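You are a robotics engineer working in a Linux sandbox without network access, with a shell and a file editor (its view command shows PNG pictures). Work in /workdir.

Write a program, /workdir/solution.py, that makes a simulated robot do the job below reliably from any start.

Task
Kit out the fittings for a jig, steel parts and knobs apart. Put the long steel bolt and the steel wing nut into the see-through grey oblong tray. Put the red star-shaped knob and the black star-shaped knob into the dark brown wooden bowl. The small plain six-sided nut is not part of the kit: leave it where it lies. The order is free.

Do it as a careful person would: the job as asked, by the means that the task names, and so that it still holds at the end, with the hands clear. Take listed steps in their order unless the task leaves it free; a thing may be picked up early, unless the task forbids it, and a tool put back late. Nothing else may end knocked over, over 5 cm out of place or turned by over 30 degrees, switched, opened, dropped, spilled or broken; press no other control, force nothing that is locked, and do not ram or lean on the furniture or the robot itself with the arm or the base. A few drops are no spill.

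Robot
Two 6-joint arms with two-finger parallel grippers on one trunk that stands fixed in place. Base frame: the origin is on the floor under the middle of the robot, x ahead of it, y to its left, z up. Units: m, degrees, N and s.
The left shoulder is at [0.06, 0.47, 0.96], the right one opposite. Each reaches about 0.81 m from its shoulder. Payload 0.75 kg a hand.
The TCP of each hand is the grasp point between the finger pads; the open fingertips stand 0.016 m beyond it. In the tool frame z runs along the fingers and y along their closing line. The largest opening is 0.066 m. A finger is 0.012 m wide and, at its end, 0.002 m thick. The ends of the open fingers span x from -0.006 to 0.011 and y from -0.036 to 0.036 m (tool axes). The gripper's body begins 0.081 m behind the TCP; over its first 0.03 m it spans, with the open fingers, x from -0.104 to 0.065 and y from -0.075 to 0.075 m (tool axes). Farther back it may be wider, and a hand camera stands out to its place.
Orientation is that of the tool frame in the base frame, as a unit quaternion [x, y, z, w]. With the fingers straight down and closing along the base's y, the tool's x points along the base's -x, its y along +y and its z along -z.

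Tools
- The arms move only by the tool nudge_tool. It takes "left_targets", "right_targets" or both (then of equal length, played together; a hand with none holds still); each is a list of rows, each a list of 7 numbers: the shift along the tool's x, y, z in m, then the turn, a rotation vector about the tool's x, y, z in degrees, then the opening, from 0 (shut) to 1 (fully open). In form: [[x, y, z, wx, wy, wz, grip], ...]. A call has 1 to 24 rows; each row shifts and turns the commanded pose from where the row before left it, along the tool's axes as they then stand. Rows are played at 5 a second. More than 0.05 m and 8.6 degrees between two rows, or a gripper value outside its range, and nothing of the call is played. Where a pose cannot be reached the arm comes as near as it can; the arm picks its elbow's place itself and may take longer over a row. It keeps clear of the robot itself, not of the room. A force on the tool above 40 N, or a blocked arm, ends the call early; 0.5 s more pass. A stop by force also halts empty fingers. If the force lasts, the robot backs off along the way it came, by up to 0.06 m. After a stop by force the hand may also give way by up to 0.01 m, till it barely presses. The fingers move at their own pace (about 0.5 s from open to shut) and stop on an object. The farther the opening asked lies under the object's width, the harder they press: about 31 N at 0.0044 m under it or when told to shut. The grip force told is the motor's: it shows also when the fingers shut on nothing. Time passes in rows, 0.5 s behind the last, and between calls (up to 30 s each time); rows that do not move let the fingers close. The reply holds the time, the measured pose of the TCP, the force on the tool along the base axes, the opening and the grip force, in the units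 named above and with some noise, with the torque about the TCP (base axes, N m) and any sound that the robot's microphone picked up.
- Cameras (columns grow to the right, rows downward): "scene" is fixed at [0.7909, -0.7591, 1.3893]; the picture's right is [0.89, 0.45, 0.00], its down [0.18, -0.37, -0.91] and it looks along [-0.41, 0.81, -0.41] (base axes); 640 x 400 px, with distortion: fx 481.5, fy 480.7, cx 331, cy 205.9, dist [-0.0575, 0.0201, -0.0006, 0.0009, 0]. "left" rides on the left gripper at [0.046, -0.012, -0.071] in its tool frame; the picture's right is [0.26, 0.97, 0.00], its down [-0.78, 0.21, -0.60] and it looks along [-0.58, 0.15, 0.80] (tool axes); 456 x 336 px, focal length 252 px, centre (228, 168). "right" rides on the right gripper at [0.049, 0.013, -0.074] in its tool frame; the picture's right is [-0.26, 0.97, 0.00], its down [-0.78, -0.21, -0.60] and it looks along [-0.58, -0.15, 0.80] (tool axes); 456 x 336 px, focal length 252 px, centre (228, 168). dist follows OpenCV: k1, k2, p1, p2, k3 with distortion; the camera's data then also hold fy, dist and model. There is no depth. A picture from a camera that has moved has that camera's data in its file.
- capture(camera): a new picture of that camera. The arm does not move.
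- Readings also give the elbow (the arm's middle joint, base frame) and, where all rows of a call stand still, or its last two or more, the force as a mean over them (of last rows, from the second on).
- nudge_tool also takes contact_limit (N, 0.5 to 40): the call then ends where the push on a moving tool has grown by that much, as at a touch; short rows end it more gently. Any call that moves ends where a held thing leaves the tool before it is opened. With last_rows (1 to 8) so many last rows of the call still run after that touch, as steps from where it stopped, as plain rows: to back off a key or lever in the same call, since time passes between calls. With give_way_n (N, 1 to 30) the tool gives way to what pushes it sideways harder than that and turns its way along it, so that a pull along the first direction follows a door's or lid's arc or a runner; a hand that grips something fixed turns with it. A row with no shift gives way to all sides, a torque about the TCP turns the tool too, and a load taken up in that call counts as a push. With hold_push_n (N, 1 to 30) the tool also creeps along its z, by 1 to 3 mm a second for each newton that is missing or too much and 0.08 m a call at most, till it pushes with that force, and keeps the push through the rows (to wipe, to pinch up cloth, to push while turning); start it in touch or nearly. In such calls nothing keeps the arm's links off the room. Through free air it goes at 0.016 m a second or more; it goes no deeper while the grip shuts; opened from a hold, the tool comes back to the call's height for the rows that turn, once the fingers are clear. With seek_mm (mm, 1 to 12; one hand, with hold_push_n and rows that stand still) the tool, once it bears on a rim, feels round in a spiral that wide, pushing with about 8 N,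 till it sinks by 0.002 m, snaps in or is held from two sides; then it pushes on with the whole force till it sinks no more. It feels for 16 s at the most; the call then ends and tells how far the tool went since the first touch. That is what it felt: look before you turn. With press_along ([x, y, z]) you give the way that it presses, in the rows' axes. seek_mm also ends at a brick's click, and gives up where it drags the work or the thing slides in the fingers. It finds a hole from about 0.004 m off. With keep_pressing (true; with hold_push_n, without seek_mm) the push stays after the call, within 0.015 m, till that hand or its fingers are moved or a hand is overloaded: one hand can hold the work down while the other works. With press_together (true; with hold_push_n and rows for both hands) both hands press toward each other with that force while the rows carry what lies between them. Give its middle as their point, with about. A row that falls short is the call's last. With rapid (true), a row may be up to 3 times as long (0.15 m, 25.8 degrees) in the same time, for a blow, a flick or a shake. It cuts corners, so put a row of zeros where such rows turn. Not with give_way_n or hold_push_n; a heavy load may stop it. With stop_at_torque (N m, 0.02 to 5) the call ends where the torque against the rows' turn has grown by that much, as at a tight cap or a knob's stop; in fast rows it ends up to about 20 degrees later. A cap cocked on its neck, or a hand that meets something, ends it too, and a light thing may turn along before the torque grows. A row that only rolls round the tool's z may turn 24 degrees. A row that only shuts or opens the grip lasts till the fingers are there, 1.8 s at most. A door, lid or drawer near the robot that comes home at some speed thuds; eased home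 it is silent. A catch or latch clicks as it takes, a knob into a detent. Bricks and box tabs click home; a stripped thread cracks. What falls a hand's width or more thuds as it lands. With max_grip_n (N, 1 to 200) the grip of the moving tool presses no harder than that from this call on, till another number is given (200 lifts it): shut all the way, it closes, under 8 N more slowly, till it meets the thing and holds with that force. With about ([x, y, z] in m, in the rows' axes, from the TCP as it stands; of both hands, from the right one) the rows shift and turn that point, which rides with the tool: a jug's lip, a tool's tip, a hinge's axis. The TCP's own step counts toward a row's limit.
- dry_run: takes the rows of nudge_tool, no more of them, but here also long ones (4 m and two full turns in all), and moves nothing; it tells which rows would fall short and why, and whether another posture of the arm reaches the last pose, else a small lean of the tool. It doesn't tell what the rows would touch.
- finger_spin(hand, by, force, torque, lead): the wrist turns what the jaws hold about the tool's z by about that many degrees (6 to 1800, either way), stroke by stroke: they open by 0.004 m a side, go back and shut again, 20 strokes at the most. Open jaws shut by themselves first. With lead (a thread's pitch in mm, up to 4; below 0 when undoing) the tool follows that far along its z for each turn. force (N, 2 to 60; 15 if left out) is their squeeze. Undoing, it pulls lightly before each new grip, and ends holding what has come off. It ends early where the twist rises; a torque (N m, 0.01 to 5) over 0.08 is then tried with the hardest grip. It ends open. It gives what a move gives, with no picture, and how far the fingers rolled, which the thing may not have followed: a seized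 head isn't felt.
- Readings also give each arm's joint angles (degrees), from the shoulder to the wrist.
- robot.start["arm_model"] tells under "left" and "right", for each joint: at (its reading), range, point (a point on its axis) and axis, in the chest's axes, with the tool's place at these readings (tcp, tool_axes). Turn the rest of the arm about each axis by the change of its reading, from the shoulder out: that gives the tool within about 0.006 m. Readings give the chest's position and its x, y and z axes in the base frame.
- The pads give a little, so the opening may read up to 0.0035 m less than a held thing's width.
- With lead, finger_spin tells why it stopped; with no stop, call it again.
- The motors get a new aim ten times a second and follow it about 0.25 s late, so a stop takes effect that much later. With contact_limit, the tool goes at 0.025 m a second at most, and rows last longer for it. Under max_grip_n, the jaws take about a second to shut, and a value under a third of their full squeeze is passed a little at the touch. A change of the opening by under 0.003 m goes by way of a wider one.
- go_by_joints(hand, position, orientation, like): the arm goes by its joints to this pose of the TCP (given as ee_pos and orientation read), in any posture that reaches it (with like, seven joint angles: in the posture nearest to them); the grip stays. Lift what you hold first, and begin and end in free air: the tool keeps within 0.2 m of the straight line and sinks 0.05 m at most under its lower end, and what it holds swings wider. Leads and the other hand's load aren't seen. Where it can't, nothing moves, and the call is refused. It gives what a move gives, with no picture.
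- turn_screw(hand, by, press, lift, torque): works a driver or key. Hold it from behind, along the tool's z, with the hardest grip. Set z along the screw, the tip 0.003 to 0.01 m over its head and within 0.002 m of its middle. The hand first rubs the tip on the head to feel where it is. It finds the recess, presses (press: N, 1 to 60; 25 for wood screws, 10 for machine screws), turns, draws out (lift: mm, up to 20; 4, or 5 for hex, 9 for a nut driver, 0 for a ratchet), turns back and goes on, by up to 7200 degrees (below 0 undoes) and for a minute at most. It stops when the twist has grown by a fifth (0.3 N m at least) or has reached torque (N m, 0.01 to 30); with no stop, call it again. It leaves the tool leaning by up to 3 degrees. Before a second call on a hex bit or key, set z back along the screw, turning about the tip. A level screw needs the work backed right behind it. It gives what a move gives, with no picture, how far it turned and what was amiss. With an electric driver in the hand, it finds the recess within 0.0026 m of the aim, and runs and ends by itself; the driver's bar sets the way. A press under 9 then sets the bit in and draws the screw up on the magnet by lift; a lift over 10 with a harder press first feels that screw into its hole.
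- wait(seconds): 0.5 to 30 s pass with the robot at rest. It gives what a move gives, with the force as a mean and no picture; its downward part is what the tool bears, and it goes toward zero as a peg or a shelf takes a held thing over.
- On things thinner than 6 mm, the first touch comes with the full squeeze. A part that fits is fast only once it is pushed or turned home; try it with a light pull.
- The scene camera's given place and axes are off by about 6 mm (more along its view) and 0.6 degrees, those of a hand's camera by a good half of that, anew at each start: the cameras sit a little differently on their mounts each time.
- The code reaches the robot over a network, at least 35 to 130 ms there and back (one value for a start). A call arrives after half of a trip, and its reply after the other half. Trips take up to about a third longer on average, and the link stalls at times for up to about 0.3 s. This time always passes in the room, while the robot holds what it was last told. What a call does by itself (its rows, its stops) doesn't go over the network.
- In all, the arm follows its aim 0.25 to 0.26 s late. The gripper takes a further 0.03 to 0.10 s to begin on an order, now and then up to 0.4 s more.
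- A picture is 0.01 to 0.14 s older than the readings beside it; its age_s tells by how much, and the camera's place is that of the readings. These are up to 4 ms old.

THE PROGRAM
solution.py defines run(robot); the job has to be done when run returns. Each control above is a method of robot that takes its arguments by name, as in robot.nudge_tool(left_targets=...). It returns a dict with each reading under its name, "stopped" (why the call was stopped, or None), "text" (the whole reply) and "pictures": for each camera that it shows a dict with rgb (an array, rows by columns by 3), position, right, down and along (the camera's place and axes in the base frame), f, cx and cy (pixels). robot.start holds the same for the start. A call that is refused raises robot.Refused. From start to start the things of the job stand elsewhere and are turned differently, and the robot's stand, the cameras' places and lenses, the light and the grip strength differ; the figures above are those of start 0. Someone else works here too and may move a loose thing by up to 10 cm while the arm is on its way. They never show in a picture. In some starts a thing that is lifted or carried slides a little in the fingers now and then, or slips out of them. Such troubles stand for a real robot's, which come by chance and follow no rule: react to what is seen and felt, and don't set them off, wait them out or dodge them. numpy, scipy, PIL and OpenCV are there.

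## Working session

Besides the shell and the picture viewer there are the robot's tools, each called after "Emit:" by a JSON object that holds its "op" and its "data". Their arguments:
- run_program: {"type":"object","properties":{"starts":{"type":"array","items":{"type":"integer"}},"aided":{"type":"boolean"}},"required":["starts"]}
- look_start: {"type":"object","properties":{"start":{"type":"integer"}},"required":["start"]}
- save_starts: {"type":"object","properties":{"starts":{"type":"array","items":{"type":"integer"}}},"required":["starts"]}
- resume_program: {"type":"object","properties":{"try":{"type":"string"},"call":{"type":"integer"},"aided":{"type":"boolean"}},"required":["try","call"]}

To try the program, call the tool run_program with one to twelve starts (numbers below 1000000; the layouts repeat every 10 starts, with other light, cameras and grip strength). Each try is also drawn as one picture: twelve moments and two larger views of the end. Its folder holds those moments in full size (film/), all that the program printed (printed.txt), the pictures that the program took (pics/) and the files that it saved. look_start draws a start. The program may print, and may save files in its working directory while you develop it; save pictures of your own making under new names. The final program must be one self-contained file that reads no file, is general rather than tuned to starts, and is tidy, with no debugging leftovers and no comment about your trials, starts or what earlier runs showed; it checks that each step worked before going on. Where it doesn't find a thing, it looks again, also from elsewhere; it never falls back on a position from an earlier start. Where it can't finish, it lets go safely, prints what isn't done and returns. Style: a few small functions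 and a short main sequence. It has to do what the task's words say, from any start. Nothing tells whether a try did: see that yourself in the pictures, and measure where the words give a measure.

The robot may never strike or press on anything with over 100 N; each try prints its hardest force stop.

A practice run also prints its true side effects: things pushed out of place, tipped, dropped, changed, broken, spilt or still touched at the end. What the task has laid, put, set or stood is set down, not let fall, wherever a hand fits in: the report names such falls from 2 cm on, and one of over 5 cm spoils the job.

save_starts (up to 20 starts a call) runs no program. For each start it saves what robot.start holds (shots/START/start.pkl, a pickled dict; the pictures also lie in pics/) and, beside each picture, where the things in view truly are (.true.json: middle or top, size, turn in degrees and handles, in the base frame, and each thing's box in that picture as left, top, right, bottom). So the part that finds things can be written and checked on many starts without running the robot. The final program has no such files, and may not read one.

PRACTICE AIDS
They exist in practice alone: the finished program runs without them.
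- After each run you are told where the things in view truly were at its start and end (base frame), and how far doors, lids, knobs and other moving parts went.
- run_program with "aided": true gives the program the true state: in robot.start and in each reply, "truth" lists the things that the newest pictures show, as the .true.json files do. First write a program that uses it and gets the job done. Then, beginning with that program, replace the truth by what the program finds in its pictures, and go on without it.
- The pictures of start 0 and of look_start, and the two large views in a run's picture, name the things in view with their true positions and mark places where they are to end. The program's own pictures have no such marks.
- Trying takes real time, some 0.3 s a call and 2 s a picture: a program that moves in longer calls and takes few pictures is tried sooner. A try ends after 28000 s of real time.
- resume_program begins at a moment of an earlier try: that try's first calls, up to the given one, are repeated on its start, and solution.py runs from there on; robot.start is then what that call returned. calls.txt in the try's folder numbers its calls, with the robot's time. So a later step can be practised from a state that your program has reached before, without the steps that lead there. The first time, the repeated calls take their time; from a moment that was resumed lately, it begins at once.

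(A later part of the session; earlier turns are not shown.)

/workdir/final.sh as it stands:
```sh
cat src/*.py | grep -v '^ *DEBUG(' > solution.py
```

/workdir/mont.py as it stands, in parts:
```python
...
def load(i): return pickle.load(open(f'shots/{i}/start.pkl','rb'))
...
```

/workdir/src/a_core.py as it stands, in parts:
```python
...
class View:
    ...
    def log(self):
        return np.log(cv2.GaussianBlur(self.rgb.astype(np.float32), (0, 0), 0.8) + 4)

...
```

Emit:
{"op": "run_program", "data": {"starts": [73,69,64,66,71], "aided": true}}

```text
start 73: the program ran to its end; ended at 449 s after 335 calls; force stops 0; side effects: none; picture: runs/038_start73/film.png
truly, at the start (base frame, m): bolt middle [0.528, -0.238, 0.939], turned -156.0 degrees; clear parts tray middle [0.556, -0.057, 0.947], turned 89.0 degrees; wing nut middle [0.62, -0.184, 0.94], turned 125.0 degrees; star knob middle [0.518, 0.282, 0.95], turned 180.0 degrees; turned walnut bowl middle [0.509, 0.131, 0.957], turned 159.0 degrees; star knob middle [0.683, 0.197, 0.95], turned 94.0 degrees
truly, at the end (base frame, m): bolt middle [0.515, -0.061, 0.942], turned -160.0 degrees; clear parts tray middle [0.556, -0.057, 0.947], turned 89.0 degrees; wing nut middle [0.579, -0.046, 0.943], turned -161.0 degrees; star knob middle [0.518, 0.131, 0.956], turned -121.0 degrees; turned walnut bowl middle [0.509, 0.132, 0.957], turned 157.0 degrees; star knob middle [0.496, 0.15, 0.968], turned 61.0 degrees
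truly, parts that move: narrow chest top drawer slides from 0 (shut) to 420 (open) mm: 0 at the start, 0 to 0 on the way, 0 at the end; end chest top drawer slides from 0 (shut) to 420 (open) mm: 0 at the start, 0 to 0 on the way, 0 at the end
 1.2, -9.9] open 0.0656 
[317 425s]    go right err [ 3.1  5.7 -7.1] turn 0.9 D 0.571 F [-22.3, -20.8, -11.6] open 0.0656 
[318 426s]    go right err [ 2.3  1.3 -1.9] turn 0.3 D 0.571 F [22.9, 22.3, 10.9] open 0.0656 
[319 426s]   follow tray [ 3.9 -1.3 -1.8  0. ] 0.92/0.9
[319 426s]   inside bolt 0 [ 5.250e-01 -5.900e-02  3.516e+00  2.000e-03] 0.51/1.0 [array([-0., -0.,  0.])]
[319 426s]   inside bolt 0 [ 5.470e-01 -6.600e-02  4.937e+00  2.000e-03] 0.37/1.0 [array([ 25., -10.,   0.])]
[319 426s]   inside bolt 0 [ 0.55  -0.035  1.122  0.002] 0.28/1.0 [array([29., 27.,  0.])]
[319 426s]   way left [0.38 0.12 1.22] gap 0.110
[320 428s]    go left err [-1.1 -3.7 -0.7] turn 0.6 D 0.572 F [-14.0, 15.8, -19.5] open 0.0656 
[321 429s]    go right err [ 3.4 -0.3  1.7] turn 0.6 D 0.560 F [22.9, 19.6, 8.4] open 0.0656 
[322 430s]    go right err [-0.3 -1.9 -0.8] turn 0.3 D 0.560 F [14.5, 11.3, 2.4] open 0.0656 
[323 430s]   follow tray [-3.2  1.3  1.8  0. ] 0.92/0.5
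[323 430s]   inside wing nut 0 [ 0.583 -0.046  0.349  0.002] 0.57/1.0 [array([1., 0., 0.])]
[323 430s]   way right [ 0.33 -0.08  1.2 ] gap 0.101
[324 434s]    go right err [-8.7  3.9 -0.5] turn 0.8 D 0.546 F [1.5, 0.4, -9.1] open 0.0656 
[325 435s]    go right err [-2.7  0.6  0.3] turn 0.5 D 0.546 F [-8.7, -11.7, -9.5] open 0.0656 
[326 437s]    go left err [ 1.9 -2.5 -4.1] turn 0.8 D 0.559 F [-15.1, 11.6, -8.0] open 0.0656 
[327 438s]    go left err [ 1.3 -1.2 -1.2] turn 0.4 D 0.559 F [21.5, -16.4, 11.7] open 0.0656 
[328 438s]   follow bowl [0.5 0.  0.  0. ] 0.81/0.8
[328 438s]   inside red knob 1 [0.511 0.114 2.867 0.01 ] 0.56/0.5 [array([ -8., -22.,  14.])]
[328 438s]   peeps True
[328 438s]   way right [ 0.32 -0.07  1.2 ] gap 0.168
[329 440s]    go right err [ 1.6  0.6 -0.4] turn 0.3 D 0.546 F [-1.5, -5.4, 0.9] open 0.0656 
[330 441s]    go left err [ 1.4  0.6 -0.5] turn 0.5 D 0.574 F [-20.8, 15.5, -13.6] open 0.0656 
[331 441s]   follow bowl [0. 0. 0. 0.] 0.81/0.9
[331 441s]   inside black knob 0 [0.505 0.146 0.    0.01 ] 0.90/1.0 [array([-1.,  1.,  0.])]
[332 445s]    go right err [ 6.6 -5.3  1.7] turn 1.4 D 0.476 F [12.3, 7.9, 9.1] open 0.0656 
[333 446s]    go right err [0.8 0.1 0.7] turn 0.3 D 0.476 F [13.2, 5.3, 12.5] open 0.0656 
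[334 448s]    go left err [ 1.5 -0.5 10.8] turn 1.3 D 0.476 F [11.9, -7.3, 9.5] open 0.0656 
[335 449s]    go left err [ 1.   0.2 -0.2] turn 0.2 D 0.476 F [11.6, -8.0, 11.9] open 0.0656 
bolt True
wing nut True
red knob True
black knob True
peak MB 342 cpu 50.261986

start 69: the program ran to its end; ended at 501 s after 398 calls; force stops 0; side effects: none; picture: runs/038_start69/film.png
truly, at the start (base frame, m): bolt middle [0.615, -0.397, 0.939], turned 148.0 degrees; clear parts tray middle [0.526, -0.193, 0.947], turned 102.0 degrees; wing nut middle [0.523, -0.378, 0.94], turned 122.0 degrees; star knob middle [0.457, 0.187, 0.95], turned -79.0 degrees; turned walnut bowl middle [0.44, -0.01, 0.957], turned 112.0 degrees; star knob middle [0.624, 0.203, 0.95], turned 12.0 degrees; spare bar lamp middle [0.528, 0.767, 0.941], turned -172.0 degrees
truly, at the end (base frame, m): bolt middle [0.503, -0.203, 0.942], turned -151.0 degrees; clear parts tray middle [0.525, -0.196, 0.947], turned 101.0 degrees; wing nut middle [0.575, -0.186, 0.943], turned -153.0 degrees; star knob middle [0.444, -0.021, 0.956], turned -143.0 degrees; turned walnut bowl middle [0.44, -0.01, 0.957], turned 112.0 degrees; star knob middle [0.424, 0.008, 0.965], turned 30.0 degrees
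truly, parts that move: end chest top drawer slides from 0 (shut) to 420 (open) mm: 0 at the start, 0 to 0 on the way, 0 at the end; end chest second drawer slides from 0 (shut) to 420 (open) mm: 0 at the start, 0 to 0 on the way, 0 at the end
urn 0.3 D 0.572 F [0.1, -2.0, -6.4] open 0.0657 
[378 476s]    go right err [ 1.2  4.9 -8.4] turn 0.8 D 0.572 F [-20.9, -12.8, -12.4] open 0.0658 
[379 477s]    go right err [ 1.1  1.1 -2.8] turn 0.5 D 0.572 F [14.2, 10.0, 2.6] open 0.0658 
[380 478s]    go right err [-0.   0.   2.3] turn 0.5 D 0.572 F [22.7, 15.1, 11.0] open 0.0658 
[381 478s]   follow tray [ 0.  -0.6  0.   0. ] 0.96/0.7
[381 478s]   inside bolt 0 [ 5.140e-01 -1.990e-01  3.678e+00  2.000e-03] 0.41/1.0 [array([-1., -1.,  0.])]
[381 478s]   way left [0.37 0.04 1.17] gap 0.168
[382 480s]    go left err [0.8 1.  0.7] turn 0.6 D 0.542 F [13.1, -18.1, 13.2] open 0.0657 
[383 481s]    go right err [0.4 0.5 3.7] turn 0.4 D 0.574 F [-21.1, -10.3, -10.7] open 0.0658 
[384 481s]   follow tray [1.3 0.  0.  0. ] 0.96/0.2
[384 481s]   inside wing nut 0 [ 0.58  -0.185  0.399  0.002] 0.45/1.0 [array([ 0., -1.,  0.])]
[384 481s]   way left [0.27 0.18 1.23] gap 0.144
[385 484s]    go left err [1.2 4.8 4.8] turn 1.1 D 0.513 F [8.7, -9.2, 11.4] open 0.0657 
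[386 485s]    go left err [ 3.1 -3.3 -4.2] turn 0.6 D 0.513 F [2.7, -0.8, 9.0] open 0.0657 
[387 487s]    go right err [-2.2  3.4  4.5] turn 1.2 D 0.552 F [17.5, 17.2, 9.4] open 0.0658 
[388 488s]    go right err [-2.2 -1.9 -2.5] turn 0.7 D 0.552 F [12.9, 16.6, 6.9] open 0.0658 
[389 488s]   follow bowl [-1.4 -2.7  0.   0. ] 0.81/0.9
[389 488s]   inside red knob 0 [ 0.447 -0.026  0.     0.01 ] 0.88/0.9 [array([  0., -10.,   0.])]
[389 488s]   peeps True
[389 488s]   way left [0.26 0.19 1.23] gap 0.147
[390 490s]    go left err [0.1 0.  0.6] turn 0.3 D 0.504 F [7.7, -10.1, 11.5] open 0.0657 
[391 491s]    go right err [-1.8 -6.   6.3] turn 0.3 D 0.555 F [-8.6, -11.8, -9.6] open 0.0658 
[392 492s]    go right err [-1.2 -0.8  5.4] turn 0.8 D 0.555 F [-12.7, -17.1, -8.7] open 0.0658 
[393 493s]    go right err [0.1 0.6 0.5] turn 0.3 D 0.555 F [-14.6, -17.3, -10.1] open 0.0658 
[394 493s]   follow bowl [0. 0. 0. 0.] 0.82/0.9
[394 493s]   inside black knob 0 [0.431 0.009 0.    0.01 ] 0.73/1.0 [array([-4., 10.,  0.])]
[395 497s]    go right err [ 2.2 -7.   9.3] turn 1.7 D 0.474 F [10.2, 6.5, 6.8] open 0.0658 
[396 498s]    go right err [ 4.4  2.  -4.2] turn 0.4 D 0.474 F [2.3, -0.6, 7.2] open 0.0658 
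[397 500s]    go left err [-2.4  9.4  4.1] turn 2.3 D 0.475 F [0.4, -1.5, 5.2] open 0.0657 
[398 501s]    go left err [ 0.6 -0.9 -0.4] turn 0.5 D 0.475 F [-9.4, 5.1, -13.3] open 0.0657 
bolt True
wing nut True
red knob True
black knob True
peak MB 375 cpu 65.101968

start 64: the program ran to its end; ended at 500 s after 397 calls; force stops 0; side effects: none; picture: runs/038_start64/film.png
truly, at the start (base frame, m): bolt middle [0.411, -0.401, 0.939], turned -48.0 degrees; clear parts tray middle [0.453, -0.252, 0.947], turned -153.0 degrees; wing nut middle [0.612, -0.248, 0.94], turned 146.0 degrees; star knob middle [0.369, 0.185, 0.95], turned -131.0 degrees; turned walnut bowl middle [0.406, -0.033, 0.957], turned -17.0 degrees; star knob middle [0.504, 0.178, 0.95], turned 10.0 degrees; spare bar lamp middle [0.528, 0.667, 0.941], turned -172.0 degrees; nut middle [0.607, -0.1, 0.934], turned 180.0 degrees
truly, at the end (base frame, m): bolt middle [0.466, -0.29, 0.94], turned 22.0 degrees; clear parts tray middle [0.452, -0.252, 0.947], turned -153.0 degrees; wing nut middle [0.455, -0.228, 0.943], turned -149.0 degrees; star knob middle [0.414, -0.043, 0.956], turned -130.0 degrees; turned walnut bowl middle [0.406, -0.033, 0.957], turned -16.0 degrees; star knob middle [0.395, -0.012, 0.963], turned 16.0 degrees; nut middle [0.607, -0.1, 0.934], turned 180.0 degrees
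truly, parts that move: end chest top drawer slides from 0 (shut) to 420 (open) mm: 0 at the start, 0 to 0 on the way, 0 at the end; end chest second drawer slides from 0 (shut) to 420 (open) mm: 0 at the start, 0 to 0 on the way, 0 at the end; narrow chest top drawer slides from 0 (shut) to 420 (open) mm: 0 at the start, 0 to 0 on the way, 0 at the end
2 -1.2  3.7] turn 0.9 D 0.562 F [5.2, -12.8, 3.6] open 0.066 
[377 473s]    go right err [-8.1  7.  -0.4] turn 1.9 D 0.521 F [-17.7, -8.4, -10.0] open 0.0656 
[378 474s]    go right err [ 1.1 -0.3  0.1] turn 0.2 D 0.521 F [21.4, 9.0, 9.7] open 0.0656 
[379 474s]   follow tray [ 1.3 -0.6  0.   0. ] 0.95/0.8
[379 474s]   inside bolt 0 [ 0.452 -0.297  0.437  0.002] 0.60/1.0 [array([-1., -0.,  0.])]
[379 474s]   way left [0.29 0.   1.2 ] gap 0.168
[380 476s]    go left err [0.8 0.8 4.6] turn 0.8 D 0.571 F [1.0, -2.9, -7.1] open 0.066 
[381 477s]    go left err [ 2.1  1.8 -1.6] turn 0.6 D 0.571 F [-3.9, 9.0, -6.2] open 0.066 
[382 478s]    go right err [ 1.6 -3.1  0.7] turn 0.7 D 0.538 F [-18.3, -11.9, -11.8] open 0.0656 
[383 479s]    go right err [ 2.4  0.8 -1.2] turn 0.2 D 0.538 F [20.0, 12.3, 8.9] open 0.0656 
[384 479s]   follow tray [-1.3  1.3  0.   0. ] 0.96/0.8
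[384 479s]   inside wing nut 0 [ 0.448 -0.235  0.524  0.002] 0.49/1.0 [array([1., 0., 0.])]
[384 479s]   way left [0.24 0.16 1.23] gap 0.143
[385 482s]    go left err [ 1.1  0.7 13.2] turn 1.8 D 0.512 F [5.3, -13.2, 12.5] open 0.066 
[386 483s]    go left err [-0.2 -0.2  1.7] turn 0.5 D 0.512 F [6.2, -8.5, 9.9] open 0.066 
[387 484s]    go left err [ 0.7 -2.8 -5.3] turn 0.9 D 0.512 F [-3.2, 4.1, -4.9] open 0.066 
[388 487s]    go right err [6.9 0.3 0.7] turn 0.9 D 0.570 F [-15.7, -20.8, -13.3] open 0.0656 
[389 488s]    go right err [-0.3 -1.9 -3.4] turn 1.0 D 0.570 F [19.9, 24.1, 12.1] open 0.0656 
[390 488s]   follow bowl [ 0.9 -3.6  0.   0. ] 0.81/0.9
[390 488s]   inside red knob 0 [ 0.41  -0.052  0.     0.01 ] 0.80/1.0 [array([  5., -10.,   0.])]
[390 488s]   peeps True
[390 488s]   way left [0.23 0.18 1.23] gap 0.144
[391 490s]    go left err [0.6 0.5 1.9] turn 0.4 D 0.503 F [7.7, -10.2, 11.8] open 0.066 
[392 491s]    go right err [-2.  -2.   2.7] turn 0.3 D 0.575 F [-16.5, -23.6, -15.1] open 0.0656 
[393 491s]   follow bowl [-0.5  0.   0.   0. ] 0.83/0.9
[393 491s]   inside black knob 0 [ 0.394 -0.02   0.     0.01 ] 0.79/1.0 [array([-2.,  6.,  0.])]
[394 495s]    go right err [-3.7 -1.4 12.5] turn 2.4 D 0.475 F [12.9, 8.6, 11.0] open 0.0656 
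[395 496s]    go right err [ 2.1 -0.1 -1.3] turn 0.4 D 0.475 F [-0.2, 1.1, 8.0] open 0.0656 
[396 498s]    go left err [0.4 3.9 0.9] turn 1.4 D 0.477 F [0.0, -1.5, 3.5] open 0.066 
[397 500s]    go left err [-0.8  0.2 -0.2] turn 0.3 D 0.477 F [-8.7, 6.3, -12.0] open 0.066 
bolt True
wing nut True
red knob True
black knob True
peak MB 376 cpu 63.300874

start 66: the program ran to its end; ended at 442 s after 342 calls; force stops 0; side effects: none; picture: runs/038_start66/film.png
truly, at the start (base frame, m): bolt middle [0.369, -0.3, 0.939], turned -121.0 degrees; clear parts tray middle [0.404, -0.151, 0.948], turned -58.0 degrees; wing nut middle [0.566, -0.245, 0.94], turned -49.0 degrees; star knob middle [0.376, 0.218, 0.95], turned -40.0 degrees; turned walnut bowl middle [0.379, 0.03, 0.957], turned 180.0 degrees; star knob middle [0.479, 0.15, 0.95], turned 14.0 degrees; nut middle [0.559, -0.05, 0.934], turned 180.0 degrees
truly, at the end (base frame, m): bolt middle [0.371, -0.172, 0.942], turned -138.0 degrees; clear parts tray middle [0.404, -0.151, 0.948], turned -58.0 degrees; wing nut middle [0.433, -0.13, 0.943], turned 41.0 degrees; star knob middle [0.371, 0.028, 0.956], turned -55.0 degrees; turned walnut bowl middle [0.379, 0.03, 0.957], turned 180.0 degrees; star knob middle [0.405, 0.036, 0.967], turned -23.0 degrees; nut middle [0.559, -0.05, 0.934], turned 180.0 degrees
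truly, parts that move: end chest top drawer slides from 0 (shut) to 420 (open) mm: 0 at the start, 0 to 0 on the way, 0 at the end; end chest second drawer slides from 0 (shut) to 420 (open) mm: 0 at the start, 0 to 0 on the way, 0 at the end
8.5] turn 1.1 D 0.528 F [-15.0, -13.6, -10.6] open 0.0655 
[322 415s]    go right err [-0.3 -2.   0.5] turn 0.5 D 0.528 F [1.5, 1.2, -7.4] open 0.0655 
[323 416s]    go right err [-1.1 -0.6  0.9] turn 0.3 D 0.528 F [5.4, 4.0, -2.7] open 0.0655 
[324 416s]   follow tray [0. 0. 0. 0.] 0.91/0.9
[324 416s]   inside bolt 0 [ 3.790e-01 -1.660e-01  3.902e+00  2.000e-03] 0.60/1.0 [array([ 0., -0.,  0.])]
[324 416s]   way left [0.28 0.08 1.22] gap 0.132
[325 418s]    go left err [ 1.4 -1.4  0.8] turn 0.5 D 0.553 F [7.6, -19.0, 16.2] open 0.066 
[326 420s]    go right err [0.1 3.  3.7] turn 0.5 D 0.561 F [-17.0, -17.0, -11.9] open 0.0655 
[327 420s]   follow tray [-0.6 -0.6  0.   0. ] 0.92/0.3
[327 420s]   inside wing nut 0 [ 0.436 -0.128  0.723  0.002] 0.60/1.0 [array([-0., -0.,  0.])]
[327 420s]   way right [ 0.21 -0.18  1.23] gap 0.145
[328 423s]    go right err [-5.4 -1.3  6.8] turn 1.1 D 0.498 F [4.0, 5.8, 1.8] open 0.0655 
[329 424s]    go right err [ 1.6  4.9 -3.9] turn 1.0 D 0.498 F [-0.4, 1.2, 9.5] open 0.0655 
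[330 425s]    go right err [-0.5  0.7  0.1] turn 0.4 D 0.498 F [6.2, 10.5, 14.2] open 0.0655 
[331 427s]    go left err [ 0.7 -5.2 -5.1] turn 1.5 D 0.561 F [-15.1, 21.4, -14.0] open 0.066 
[332 428s]    go left err [ 0.9 -0.7 -0.2] turn 0.2 D 0.561 F [15.5, -22.0, 10.2] open 0.066 
[333 428s]   follow bowl [ 0.5 -0.5  0.   0. ] 0.81/1.0
[333 428s]   inside red knob 0 [0.369 0.033 0.    0.01 ] 0.88/1.0 [array([-2.,  1.,  0.])]
[333 428s]   peeps True
[333 428s]   way right [ 0.24 -0.17  1.23] gap 0.123
[334 430s]    go right err [ 2.6  2.5 -4.9] turn 0.7 D 0.508 F [-7.6, -10.0, -13.5] open 0.0655 
[335 431s]    go right err [-1.9 -2.8  4.7] turn 0.4 D 0.508 F [2.2, 0.9, -10.4] open 0.0655 
[336 432s]    go left err [0.1 0.9 1.2] turn 0.3 D 0.576 F [-17.4, 21.2, -15.0] open 0.066 
[337 432s]   follow bowl [0. 0. 0. 0.] 0.70/0.7
[337 432s]   inside black knob 0 [0.407 0.035 0.    0.01 ] 0.87/1.0 [array([1., 0., 0.])]
[338 436s]    go right err [-0.9 -3.5  8.9] turn 2.4 D 0.478 F [1.9, 1.6, 6.0] open 0.0655 
[339 437s]    go right err [ 0.   0.3 -0.9] turn 0.6 D 0.478 F [2.1, -0.1, 8.8] open 0.0655 
[340 438s]    go right err [ 0.3 -0.6 -2.1] turn 0.3 D 0.478 F [-8.4, -7.2, -12.0] open 0.0655 
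[341 441s]    go left err [-0.7 -2.7 10. ] turn 0.7 D 0.473 F [12.4, -7.5, 9.9] open 0.066 
[342 442s]    go left err [ 0.3 -0.9  0.6] turn 0.4 D 0.473 F [12.0, -8.0, 13.1] open 0.066 
bolt True
wing nut True
red knob True
black knob True
peak MB 357 cpu 60.113767

start 71: the program ran to its end; ended at 458 s after 359 calls; force stops 1, the hardest at 40 N; side effects: none; picture: runs/038_start71/film.png
truly, at the start (base frame, m): bolt middle [0.56, -0.307, 0.939], turned 88.0 degrees; clear parts tray middle [0.456, -0.003, 0.947], turned -98.0 degrees; wing nut middle [0.61, -0.059, 0.94], turned 32.0 degrees; star knob middle [0.462, 0.32, 0.95], turned -86.0 degrees; turned walnut bowl middle [0.448, 0.198, 0.957], turned -85.0 degrees; star knob middle [0.633, 0.319, 0.95], turned 127.0 degrees; end chest top drawer middle [0.514, -0.48, 0.785], slid to 0.0 (shut 0.0, open 0.42)
truly, at the end (base frame, m): bolt middle [0.426, -0.005, 0.942], turned 11.0 degrees; clear parts tray middle [0.456, -0.003, 0.947], turned -98.0 degrees; star knob middle [0.462, 0.194, 0.956], turned -95.0 degrees; turned walnut bowl middle [0.448, 0.198, 0.957], turned -85.0 degrees; star knob middle [0.426, 0.207, 0.964], turned 94.0 degrees; end chest top drawer middle [0.514, -0.48, 0.785], slid to 0.0 (shut 0.0, open 0.42)
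truly, parts that move: end chest top drawer slides from 0 (shut) to 420 (open) mm: 0 at the start, 0 to 0 on the way, 0 at the end; end chest second drawer slides from 0 (shut) to 420 (open) mm: 0 at the start, 0 to 0 on the way, 0 at the end; end chest third drawer slides from 0 (shut) to 420 (open) mm: 0 at the start, 0 to 0 on the way, 0 at the end
n 0.3 D 0.555 F [-12.4, 17.8, -8.6] open 0.0658 
[339 431s]   follow tray [ 2.6  2.6 -1.4  0. ] 0.93/0.9
[339 431s]   inside bolt 0 [ 0.422 -0.006  0.213  0.002] 0.51/1.0 [array([-2.,  1.,  0.])]
[339 431s]   way right [ 0.31 -0.17  1.22] gap 0.105
[340 434s]    go right err [ 3.2  4.1 -1.6] turn 0.4 D 0.515 F [-6.4, -9.4, -10.2] open 0.0656 
[341 435s]    go left err [ 0.1 -0.9 -1.1] turn 0.3 D 0.559 F [-16.3, 15.9, -7.4] open 0.0658 
[342 435s]   follow tray [-3.9  0.  -0.7  0. ] 0.95/0.4
[342 435s]   inside wing nut 0 [0.498 0.006 0.798 0.002] 0.75/1.0 [array([-0.,  1.,  0.])]
[342 435s]   way right [ 0.3  -0.04  1.2 ] gap 0.052
[343 439s]    go right err [ 1.8  0.9 -0.7] turn 0.7 D 0.553 F [-6.9, -14.2, -11.9] open 0.0656 
[344 440s]    go right err [-1.2 -0.9  2.1] turn 0.1 D 0.553 F [8.4, 17.0, 13.4] open 0.0656 
[345 442s]    go left err [2.2 0.4 2. ] turn 1.3 D 0.573 F [-1.3, 0.6, -8.9] open 0.0658 
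[346 442s]    go left err [-4.2  2.  19.1] turn 2.3 D 0.573 F [21.8, -15.8, 13.5] open 0.0658 
[347 444s]    go left err [-2.   2.   9.4] turn 1.5 D 0.573 F [4.2, -2.7, 7.4] open 0.0658 
[348 444s]    go left err [-0.4 -0.8 -2.8] turn 0.4 D 0.573 F [-19.4, 13.4, -13.1] open 0.0658 
[349 444s]   follow bowl [ 0.5 -0.9  0.   0. ] 0.80/0.7
[349 444s]   inside red knob 1 [0.462 0.195 2.843 0.01 ] 0.78/1.0 [array([-1., -0., 14.])]
[349 444s]   peeps True
[349 444s]   way right [ 0.28 -0.04  1.2 ] gap 0.166
[350 446s]    go right err [-0.3 -0.8  2.2] turn 0.7 D 0.548 F [7.5, 15.2, 12.0] open 0.0656 
[351 447s]    go right err [-0.5  2.3 -2.1] turn 0.3 D 0.548 F [-6.8, -13.4, -13.6] open 0.0656 
[352 448s]    go left err [-0.  -0.5  2.9] turn 0.6 D 0.551 F [19.2, -12.8, 10.9] open 0.0658 
[353 449s]    go left err [ 1.  -1.2 -1.7] turn 0.2 D 0.551 F [-3.8, 2.5, -0.9] open 0.0658 
[354 449s]   follow bowl [-0.9  0.   0.   0. ] 0.85/1.0
[354 449s]   inside black knob 0 [0.434 0.2   0.    0.01 ] 0.89/1.0 [array([ 1., -2.,  0.])]
[355 453s]    go right err [ 3.4 -8.7  5.9] turn 1.1 D 0.473 F [10.7, 6.4, 8.0] open 0.0656 
[356 454s]    go right err [ 3.7  2.  -3.4] turn 0.8 D 0.473 F [0.7, -0.8, 6.8] open 0.0656 
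[357 455s]    go right err [ 0.1  1.  -1.4] turn 0.4 D 0.473 F [10.5, 6.1, 10.6] open 0.0656 
[358 457s]    go left err [ 2.6 -1.5  8.5] turn 1.2 D 0.477 F [11.0, -6.5, 8.3] open 0.0658 
[359 458s]    go left err [0.1 0.3 0.7] turn 0.5 D 0.477 F [11.1, -6.0, 11.1] open 0.0658 
bolt True
wing nut True
red knob True
black knob True
peak MB 352 cpu 57.260979
```

```bash
cd /workdir && cat ends.py; python3 ends.py a 038_start64 038_start71 038_start69 034_start78; grep -n "stop" runs/038_start71/printed.txt runs/037_start73/printed.txt | cut -c1-300; grep -n -i "force\|stop" runs/038_start71/calls.txt runs/037_start73/calls.txt | cut -c1-300 | head; for s in 73 69 64 66 71; do echo == $s; grep -v "^\[" runs/038_start$s/printed.txt; done
```

```text
import sys,glob,json,cv2,numpy as np
rows=[]
for d in sys.argv[2:]:
    fs=sorted(glob.glob(f'runs/{d}/pics/*.png'))[-4:]
    rows.append(np.hstack([cv2.putText(cv2.imread(f),f"{d[-2:]}:{f.split('/')[-1][:-4]}",(5,18),0,.6,(0,0,255),2) for f in fs]))
cv2.imwrite(f'v/{sys.argv[1]}.png',np.vstack(rows))
== 73
bolt True
wing nut True
red knob True
black knob True
peak MB 342 cpu 50.261986
== 69
setup bolt it slipped out of the fingers
setup bolt it is not where it was
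bolt True
wing nut True
red knob True
black knob True
peak MB 375 cpu 65.101968
== 64
setup bolt it slipped out of the fingers
setup bolt it slipped out of the fingers
setup red knob it is not where it was
bolt True
wing nut True
red knob True
black knob True
peak MB 376 cpu 63.300874
== 66
setup black knob it is not where it was
bolt True
wing nut True
red knob True
black knob True
peak MB 357 cpu 60.113767
== 71
setup bolt it is not where it was
bolt True
wing nut True
red knob True
black knob True
peak MB 352 cpu 57.260979
```

View /workdir/v/a.png

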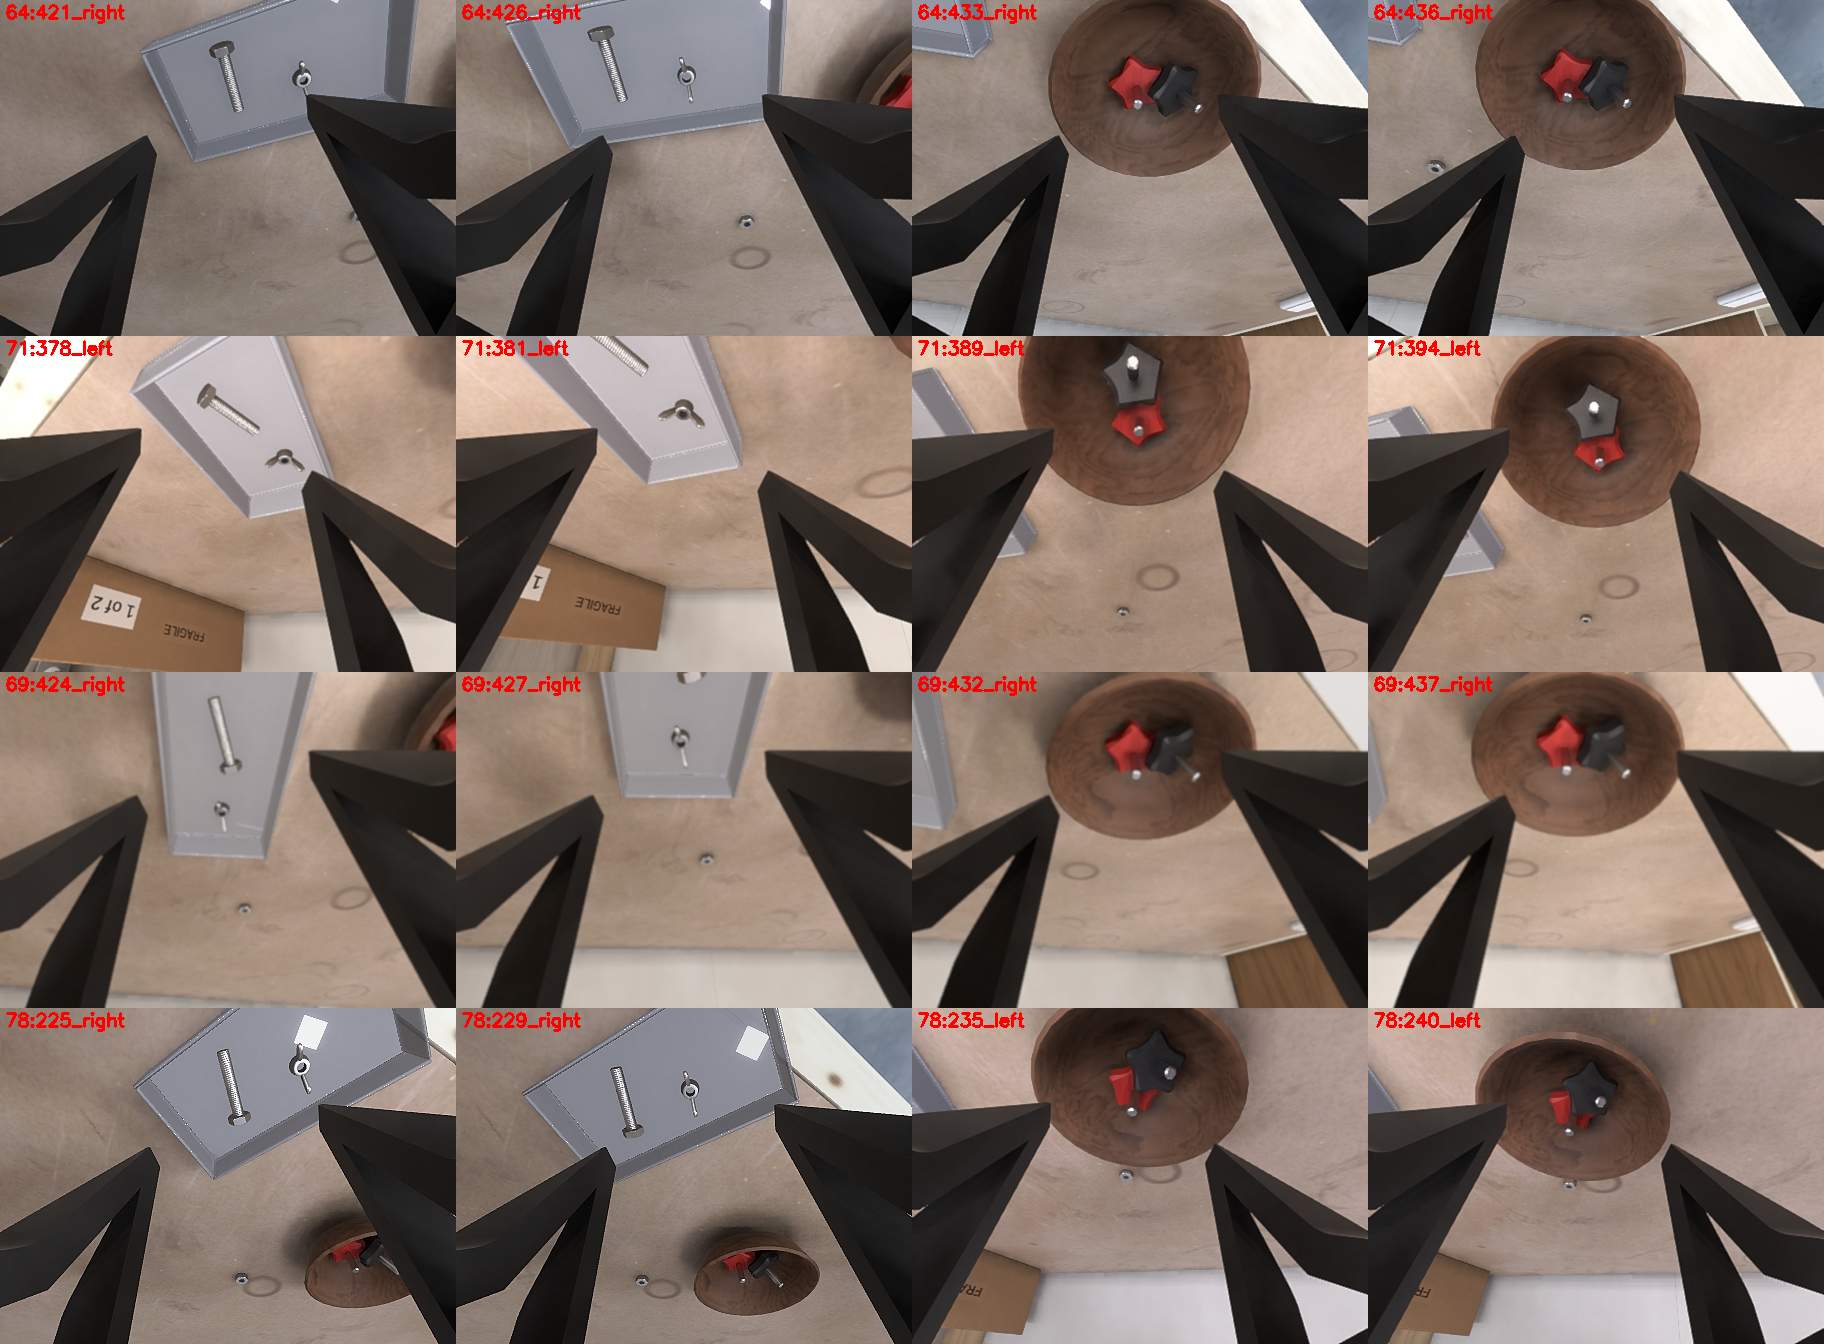

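```bash
cd /workdir && python3 - <<'E'
import pickle,numpy as np
for d in ('038_start71','037_start73'):
    L=pickle.load(open(f'runs/{d}/log.pkl','rb'))
    for i,(n,k,o) in enumerate(L):
        if o.get('stopped'):
            side='left' if 'left_targets' in k else 'right'
            print(d,i,n,o['stopped'],o[side+'_ee_pos'],o[side+'_wrist_force'],o[side+'_joint angles'],np.round(np.array(k[side+'_targets']).sum(0),3),len(k[side+'_targets']))
            print('   before',next(L[j][2][side+'_ee_pos'] for j in range(i-1,0,-1) if side+'_ee_pos' in L[j][2]))
E
grep -n "^\[34[3-9] " runs/038_start71/printed.txt
```

```text
038_start71 235 nudge_tool stopped in row 1 (right hand): the force on the tool passed its limit at 40 N (the readings are from after the stop); the commanded pose is now the measured one [0.325, -0.1499, 0.9499] [2.5, -1.0, 2.6] [49.9, 1.4, 0.0, 113.0, 1.4, 43.5, -0.4] [0. 0. 0. 0. 0. 0. 0.] 3
   before [0.327, -0.1514, 0.9498]
037_start73 212 nudge_tool stopped in row 1 (right hand): the force on the tool passed its limit at 40 N (the readings are from after the stop); the commanded pose is now the measured one [0.3415, -0.4073, 0.9493] [-3.6, -3.4, 0.4] [25.1, -24.7, 0.0, 142.5, -29.9, 38.8, 47.6] [0. 0. 0. 0. 0. 0. 0.] 3
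   before [0.3409, -0.4019, 0.9496]
368:[343 439s]    go right err [ 1.8  0.9 -0.7] turn 0.7 D 0.553 F [-6.9, -14.2, -11.9] open 0.0656 
369:[344 440s]    go right err [-1.2 -0.9  2.1] turn 0.1 D 0.553 F [8.4, 17.0, 13.4] open 0.0656 
370:[345 442s]    go left err [2.2 0.4 2. ] turn 1.3 D 0.573 F [-1.3, 0.6, -8.9] open 0.0658 
371:[346 442s]    go left err [-4.2  2.  19.1] turn 2.3 D 0.573 F [21.8, -15.8, 13.5] open 0.0658 
372:[347 444s]    go left err [-2.   2.   9.4] turn 1.5 D 0.573 F [4.2, -2.7, 7.4] open 0.0658 
373:[348 444s]    go left err [-0.4 -0.8 -2.8] turn 0.4 D 0.573 F [-19.4, 13.4, -13.1] open 0.0658 
374:[349 444s]   follow bowl [ 0.5 -0.9  0.   0. ] 0.80/0.7
375:[349 444s]   inside red knob 1 [0.462 0.195 2.843 0.01 ] 0.78/1.0 [array([-1., -0., 14.])]
376:[349 444s]   peeps True
377:[349 444s]   way right [ 0.28 -0.04  1.2 ] gap 0.166
```

```bash
cd /workdir && sh final.sh && python3 -c "import solution" && awk 'length>120' solution.py; grep -c DEBUG solution.py; python3 -m pyflakes solution.py 2>&1 | head; cp solution.py final_v4.py; cp -r src src_bak39; diff final_v3.py final_v4.py; wc -l solution.py
```

```text
0
python3.13: No module named pyflakes
19a20
> EDGING = 0.033                              # width of the pale wooden strip along its front
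133c134
<         self.tips = self.bench_colour = None
---
>         self.tips = self.bench_colour = self.bench_front = None
287c288
<         spots = self.ground(np.stack(np.meshgrid(*map(np.arange, hands.shape[::-1])), -1))
---
>         spots = self.spots()
306a308,315
>     def spots(self):
>         """The place on the bench of each pixel."""
>         return self.ground(np.stack(np.meshgrid(*map(np.arange, self.rgb.shape[1::-1])), -1))
> 
>     def past_edging(self):
>         """For each pixel, how far behind the wooden edging at the bench's front it lies."""
>         return self.spots()[..., 0] - self.arm.bench_front
> 
563,565c572,574
<     """Cooler than the bench; that cannot be told in front of the bowl, nor where the picture is overexposed."""
<     light, warmth, _ = view.tones()
<     telling = (cv2.dilate(brown(view)[0], disc(2)) < 0.5) & (view.log()[..., 0] < np.log(242))
---
>     """Cooler than the bench; that cannot be told against the bowl or the bench's pale edging, nor in a glare."""
>     (light, warmth, _), glare = view.tones(), view.log()[..., 0] >= np.log(242)
>     telling = (view.past_edging() > 0) & (cv2.dilate(brown(view)[0], disc(2)) < 0.5) & ~glare
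571c580
<     (light, warmth, _), size = view.tones(), view.focal * 0.035 / (view.camera[2, 3] - BENCH + 0.03)
---
>     (light, warmth, redness), size = view.tones(), view.focal * 0.035 / (view.camera[2, 3] - BENCH + 0.03)
575c584,589
<     return amount, (ground_light > -0.85) & (ground_warmth < 0.16)
---
>     # Against the pale edging only the steel's flanks stand out; unlike the wood's knots they are not yellow.
>     past, yellow, pale = view.past_edging(), warmth - redness, cv2.dilate(ground_light, np.ones((int(0.6 * size),) * 2))
>     flanks = ramp(pale - light, 0.03, 0.15) * ramp(pale, 0, 0.1) * ramp(yellow, -0.03, -0.07) * (past > -EDGING)
>     filled = cv2.morphologyEx(flanks.astype(np.float32), cv2.MORPH_CLOSE, disc(int(size / 8)))
>     amount = np.where(past < 0.004, np.maximum(filled, amount * ramp(yellow, 0.02, -0.02)), amount)
>     return amount, (past > -EDGING) & (ground_light > -0.85) & (ground_warmth < 0.16)
720a735,736
>         for arm in arms:
>             arm.bench_front = self.front
759c775,776
<         return point[0] > self.front + 0.01 and self.right + 0.02 < point[1] < self.left - 0.02
---
>         """Whether the point is on the bench, the wooden edging at its front included."""
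>         return point[0] > self.front - EDGING and self.right + 0.02 < point[1] < self.left - 0.02
762,765c779,784
<         """Note the thing, and its kin that are not known yet, if the views show them clearly on the bench."""
<         known = list(self.things.values()) if len(kin(name)) > 1 else []
<         for thing in recognise(kin(name), views, known, self.bears):
<             if thing.name not in self.things and thing.score * min(thing.seen, 1) > 0.5:
---
>         """Note the thing and its unknown kin where they show clearly on the bench; returns where it is but glimpsed."""
>         steely = KINDS[name][0] == "steel"
>         found = recognise(kin(name), views, list(self.things.values()) if steely else [], self.bears)
>         for thing in found:
>             needed = 2.5 if steely and thing.position[0] < self.front + 0.02 else 1     # the edging's knots mislead
>             if thing.name not in self.things and thing.score * min(thing.seen / needed, 1) > 0.5:
766a786
>         return [thing.position for thing in found if thing.name == name and thing.score > 0.45]
781a802,811
>     def search(self, name, spot):
>         """Look for a thing that is not known from three sides of the spot; returns where it is but glimpsed."""
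>         views, glimpses = [], []
>         for swing in (0, 35, -35):
>             if name not in self.things:
>                 views.append(self.look_at(spot, 0.26 + 1.5 * KINDS[name][1][0].radius, swing))
>                 glimpses = self.notice(name, views)
>         self.notice_inside(name, views)
>         return glimpses
> 
783,785c813
<         """The thing; one that is not known is looked for from three sides where it last was, and then all over."""
<         if name in self.things:
<             return self.things[name]
---
>         """The thing; one that is not known is looked for where it last was, and then all over."""
791,798c819,822
<             views = []
<             for swing in (0, 35, -35):
<                 views.append(self.look_at(spot, 0.26 + 1.5 * KINDS[name][1][0].radius, swing))
<                 self.notice(name, views)
<                 if len(views) == 3:
<                     self.notice_inside(name, views)
<                 if name in self.things:
<                     return self.things[name]
---
>             for glimpse in self.search(name, spot)[:1]:
>                 self.search(name, glimpse)
>             if name in self.things:
>                 return self.things[name]
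1093 solution.py
```

Emit:
{"op": "run_program", "data": {"starts": [79,80,81,82,83]}}

```text
start 79: the program ran to its end; ended at 259 s after 208 calls; force stops 0; side effects: none; picture: runs/039_start79/film.png
truly, at the start (base frame, m): bolt middle [0.615, -0.397, 0.939], turned 148.0 degrees; clear parts tray middle [0.526, -0.193, 0.947], turned 102.0 degrees; wing nut middle [0.523, -0.378, 0.94], turned 122.0 degrees; star knob middle [0.457, 0.187, 0.95], turned -79.0 degrees; turned walnut bowl middle [0.44, -0.01, 0.957], turned 112.0 degrees; star knob middle [0.624, 0.203, 0.95], turned 12.0 degrees; spare bar lamp middle [0.527, 0.767, 0.941], turned -172.0 degrees
truly, at the end (base frame, m): bolt middle [0.545, -0.192, 0.942], turned -152.0 degrees; clear parts tray middle [0.526, -0.193, 0.947], turned 102.0 degrees; wing nut middle [0.491, -0.201, 0.943], turned -170.0 degrees; star knob middle [0.447, -0.02, 0.956], turned -99.0 degrees; turned walnut bowl middle [0.441, -0.01, 0.957], turned 111.0 degrees; star knob middle [0.429, 0.008, 0.969], turned -14.0 degrees
truly, parts that move: end chest top drawer slides from 0 (shut) to 420 (open) mm: 0 at the start, 0 to 0 on the way, 0 at the end; end chest second drawer slides from 0 (shut) to 420 (open) mm: 0 at the start, 0 to 0 on the way, 0 at the end
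bolt: the tray is not where it was
bolt: the tray is not where it was
The bolt is in the tray.
The wing nut is in the tray.
The red knob is in the bowl.
The black knob is in the bowl.

start 80: the program ran to its end; ended at 251 s after 202 calls; force stops 0; side effects: none; picture: runs/039_start80/film.png
truly, at the start (base frame, m): bolt middle [0.497, -0.342, 0.939], turned -45.0 degrees; clear parts tray middle [0.593, -0.165, 0.947], turned -107.0 degrees; wing nut middle [0.574, -0.279, 0.94], turned 99.0 degrees; star knob middle [0.459, 0.195, 0.95], turned -117.0 degrees; turned walnut bowl middle [0.522, 0.053, 0.957], turned -168.0 degrees; star knob middle [0.733, 0.203, 0.95], turned 113.0 degrees
truly, at the end (base frame, m): bolt middle [0.553, -0.165, 0.942], turned 51.0 degrees; clear parts tray middle [0.595, -0.167, 0.947], turned -106.0 degrees; wing nut middle [0.6, -0.165, 0.943], turned 49.0 degrees; star knob middle [0.526, 0.042, 0.956], turned -132.0 degrees; turned walnut bowl middle [0.522, 0.053, 0.957], turned -168.0 degrees; star knob middle [0.51, 0.076, 0.963], turned 79.0 degrees
The bolt is in the tray.
The wing nut is in the tray.
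The red knob is in the bowl.
The black knob is in the bowl.

start 81: the program ran to its end; ended at 257 s after 206 calls; force stops 0; side effects: none; picture: runs/039_start81/film.png
truly, at the start (base frame, m): bolt middle [0.56, -0.307, 0.939], turned 88.0 degrees; clear parts tray middle [0.456, -0.003, 0.947], turned -98.0 degrees; wing nut middle [0.61, -0.059, 0.94], turned 32.0 degrees; star knob middle [0.462, 0.32, 0.95], turned -86.0 degrees; turned walnut bowl middle [0.448, 0.198, 0.957], turned -85.0 degrees; star knob middle [0.633, 0.319, 0.95], turned 127.0 degrees; end chest top drawer middle [0.514, -0.48, 0.785], slid to 0.0 (shut 0.0, open 0.42)
truly, at the end (base frame, m): bolt middle [0.422, 0.005, 0.942], turned 71.0 degrees; clear parts tray middle [0.456, -0.003, 0.947], turned -98.0 degrees; star knob middle [0.456, 0.188, 0.956], turned -82.0 degrees; turned walnut bowl middle [0.448, 0.198, 0.957], turned -85.0 degrees; star knob middle [0.432, 0.218, 0.967], turned 99.0 degrees; end chest top drawer middle [0.514, -0.48, 0.785], slid to 0.0 (shut 0.0, open 0.42)
truly, parts that move: end chest top drawer slides from 0 (shut) to 420 (open) mm: 0 at the start, 0 to 0 on the way, 0 at the end; end chest second drawer slides from 0 (shut) to 420 (open) mm: 0 at the start, 0 to 0 on the way, 0 at the end; end chest third drawer slides from 0 (shut) to 420 (open) mm: 0 at the start, 0 to 0 on the way, 0 at the end
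The bolt is in the tray.
The wing nut is in the tray.
The red knob is in the bowl.
The black knob is in the bowl.

start 82: the program ran to its end; ended at 276 s after 209 calls; force stops 0; side effects: none; picture: runs/039_start82/film.png
truly, at the start (base frame, m): bolt middle [0.69, -0.302, 0.939], turned -125.0 degrees; clear parts tray middle [0.507, -0.135, 0.947], turned 134.0 degrees; wing nut middle [0.762, -0.178, 0.94], turned 154.0 degrees; star knob middle [0.557, 0.244, 0.95], turned -26.0 degrees; turned walnut bowl middle [0.695, 0.103, 0.957], turned -14.0 degrees; star knob middle [0.793, 0.255, 0.95], turned 40.0 degrees
truly, at the end (base frame, m): bolt middle [0.505, -0.137, 0.942], turned -145.0 degrees; clear parts tray middle [0.506, -0.136, 0.947], turned 134.0 degrees; wing nut middle [0.538, -0.105, 0.943], turned -155.0 degrees; star knob middle [0.698, 0.113, 0.956], turned -32.0 degrees; turned walnut bowl middle [0.695, 0.103, 0.957], turned -14.0 degrees; star knob middle [0.672, 0.115, 0.97], turned 43.0 degrees
truly, parts that move: end chest top drawer slides from 0 (shut) to 420 (open) mm: 0 at the start, 0 to 0 on the way, 0 at the end; end chest second drawer slides from 0 (shut) to 420 (open) mm: 0 at the start, 0 to 0 on the way, 0 at the end
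wing nut: it is not seen in the tray
The bolt is in the tray.
The wing nut is in the tray.
The red knob is in the bowl.
The black knob is in the bowl.

start 83: the program ran to its end; ended at 290 s after 227 calls; force stops 0; side effects: none; picture: runs/039_start83/film.png
truly, at the start (base frame, m): bolt middle [0.528, -0.238, 0.939], turned -156.0 degrees; clear parts tray middle [0.556, -0.057, 0.947], turned 89.0 degrees; wing nut middle [0.62, -0.184, 0.94], turned 125.0 degrees; star knob middle [0.518, 0.282, 0.95], turned 180.0 degrees; turned walnut bowl middle [0.509, 0.131, 0.957], turned 159.0 degrees; star knob middle [0.683, 0.197, 0.95], turned 94.0 degrees
truly, at the end (base frame, m): bolt middle [0.522, -0.053, 0.939], turned -161.0 degrees; clear parts tray middle [0.554, -0.055, 0.947], turned 89.0 degrees; wing nut middle [0.578, -0.044, 0.943], turned 178.0 degrees; star knob middle [0.513, 0.122, 0.956], turned 157.0 degrees; turned walnut bowl middle [0.509, 0.131, 0.957], turned 159.0 degrees; star knob middle [0.49, 0.149, 0.964], turned 109.0 degrees
truly, parts that move: narrow chest top drawer slides from 0 (shut) to 420 (open) mm: 0 at the start, 0 to 0 on the way, 0 at the end
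bolt: it slipped out of the fingers
The bolt is in the tray.
The wing nut is in the tray.
The red knob is in the bowl.
The black knob is in the bowl.
```

```bash
cd /workdir && python3 ends.py a 039_start79 039_start80 039_start81 039_start82 039_start83; cat mm.py; ls runs/039_start79/pics | head -40 | tr '\n' ' '; cat runs/039_start79/calls.txt | sed -n 33,62p | cut -c1-150
```

```text
import sys,cv2,numpy as np
ims=[]
for s in sys.argv[2:]:
    d,ps=s.split(':')
    for p in ps.split(','):
        import glob; f=glob.glob(f'runs/{d}/pics/{int(p):03d}_*.png')[0]
        ims.append(cv2.putText(cv2.imread(f),f'{d[-2:]}:{p}',(5,18),0,.6,(0,0,255),2))
while len(ims)%4: ims.append(ims[0]*0)
cv2.imwrite(f'v/{sys.argv[1]}.png',np.vstack([np.hstack(ims[i:i+4]) for i in range(0,len(ims),4)]))
000_left.json 000_left.png 000_right.json 000_right.png 000_scene.json 000_scene.png 002_right.json 002_right.png 005_right.json 005_right.png 007_right.json 007_right.png 010_right.json 010_right.png 012_right.json 012_right.png 014_right.json 014_right.png 017_right.json 017_right.png 019_right.json 019_right.png 023_left.json 023_left.png 025_left.json 025_left.png 028_left.json 028_left.png 030_left.json 030_left.png 033_left.json 033_left.png 035_left.json 035_left.png 037_left.json 037_left.png 040_left.json 040_left.png 049_left.json 049_left.png 33 43.5 s capture
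34 45.1 s nudge_tool
35 57.8 s nudge_tool
36 58.8 s nudge_tool
37 59.9 s nudge_tool
38 63.1 s nudge_tool
39 64.1 s nudge_tool
40 64.2 s capture
41 65.8 s nudge_tool
42 65.9 s capture
43 67.3 s nudge_tool
44 68.3 s nudge_tool
45 69.5 s nudge_tool
46 69.5 s capture
47 69.6 s capture
48 72.1 s nudge_tool
49 72.1 s capture
50 72.3 s capture
51 74.2 s nudge_tool
52 74.2 s capture
53 74.4 s capture
54 76.0 s nudge_tool
55 77.0 s nudge_tool
56 77.0 s capture
57 77.2 s capture
58 79.1 s nudge_tool
59 82.2 s nudge_tool
60 85.5 s nudge_tool
61 86.4 s nudge_tool
62 87.6 s nudge_tool
```

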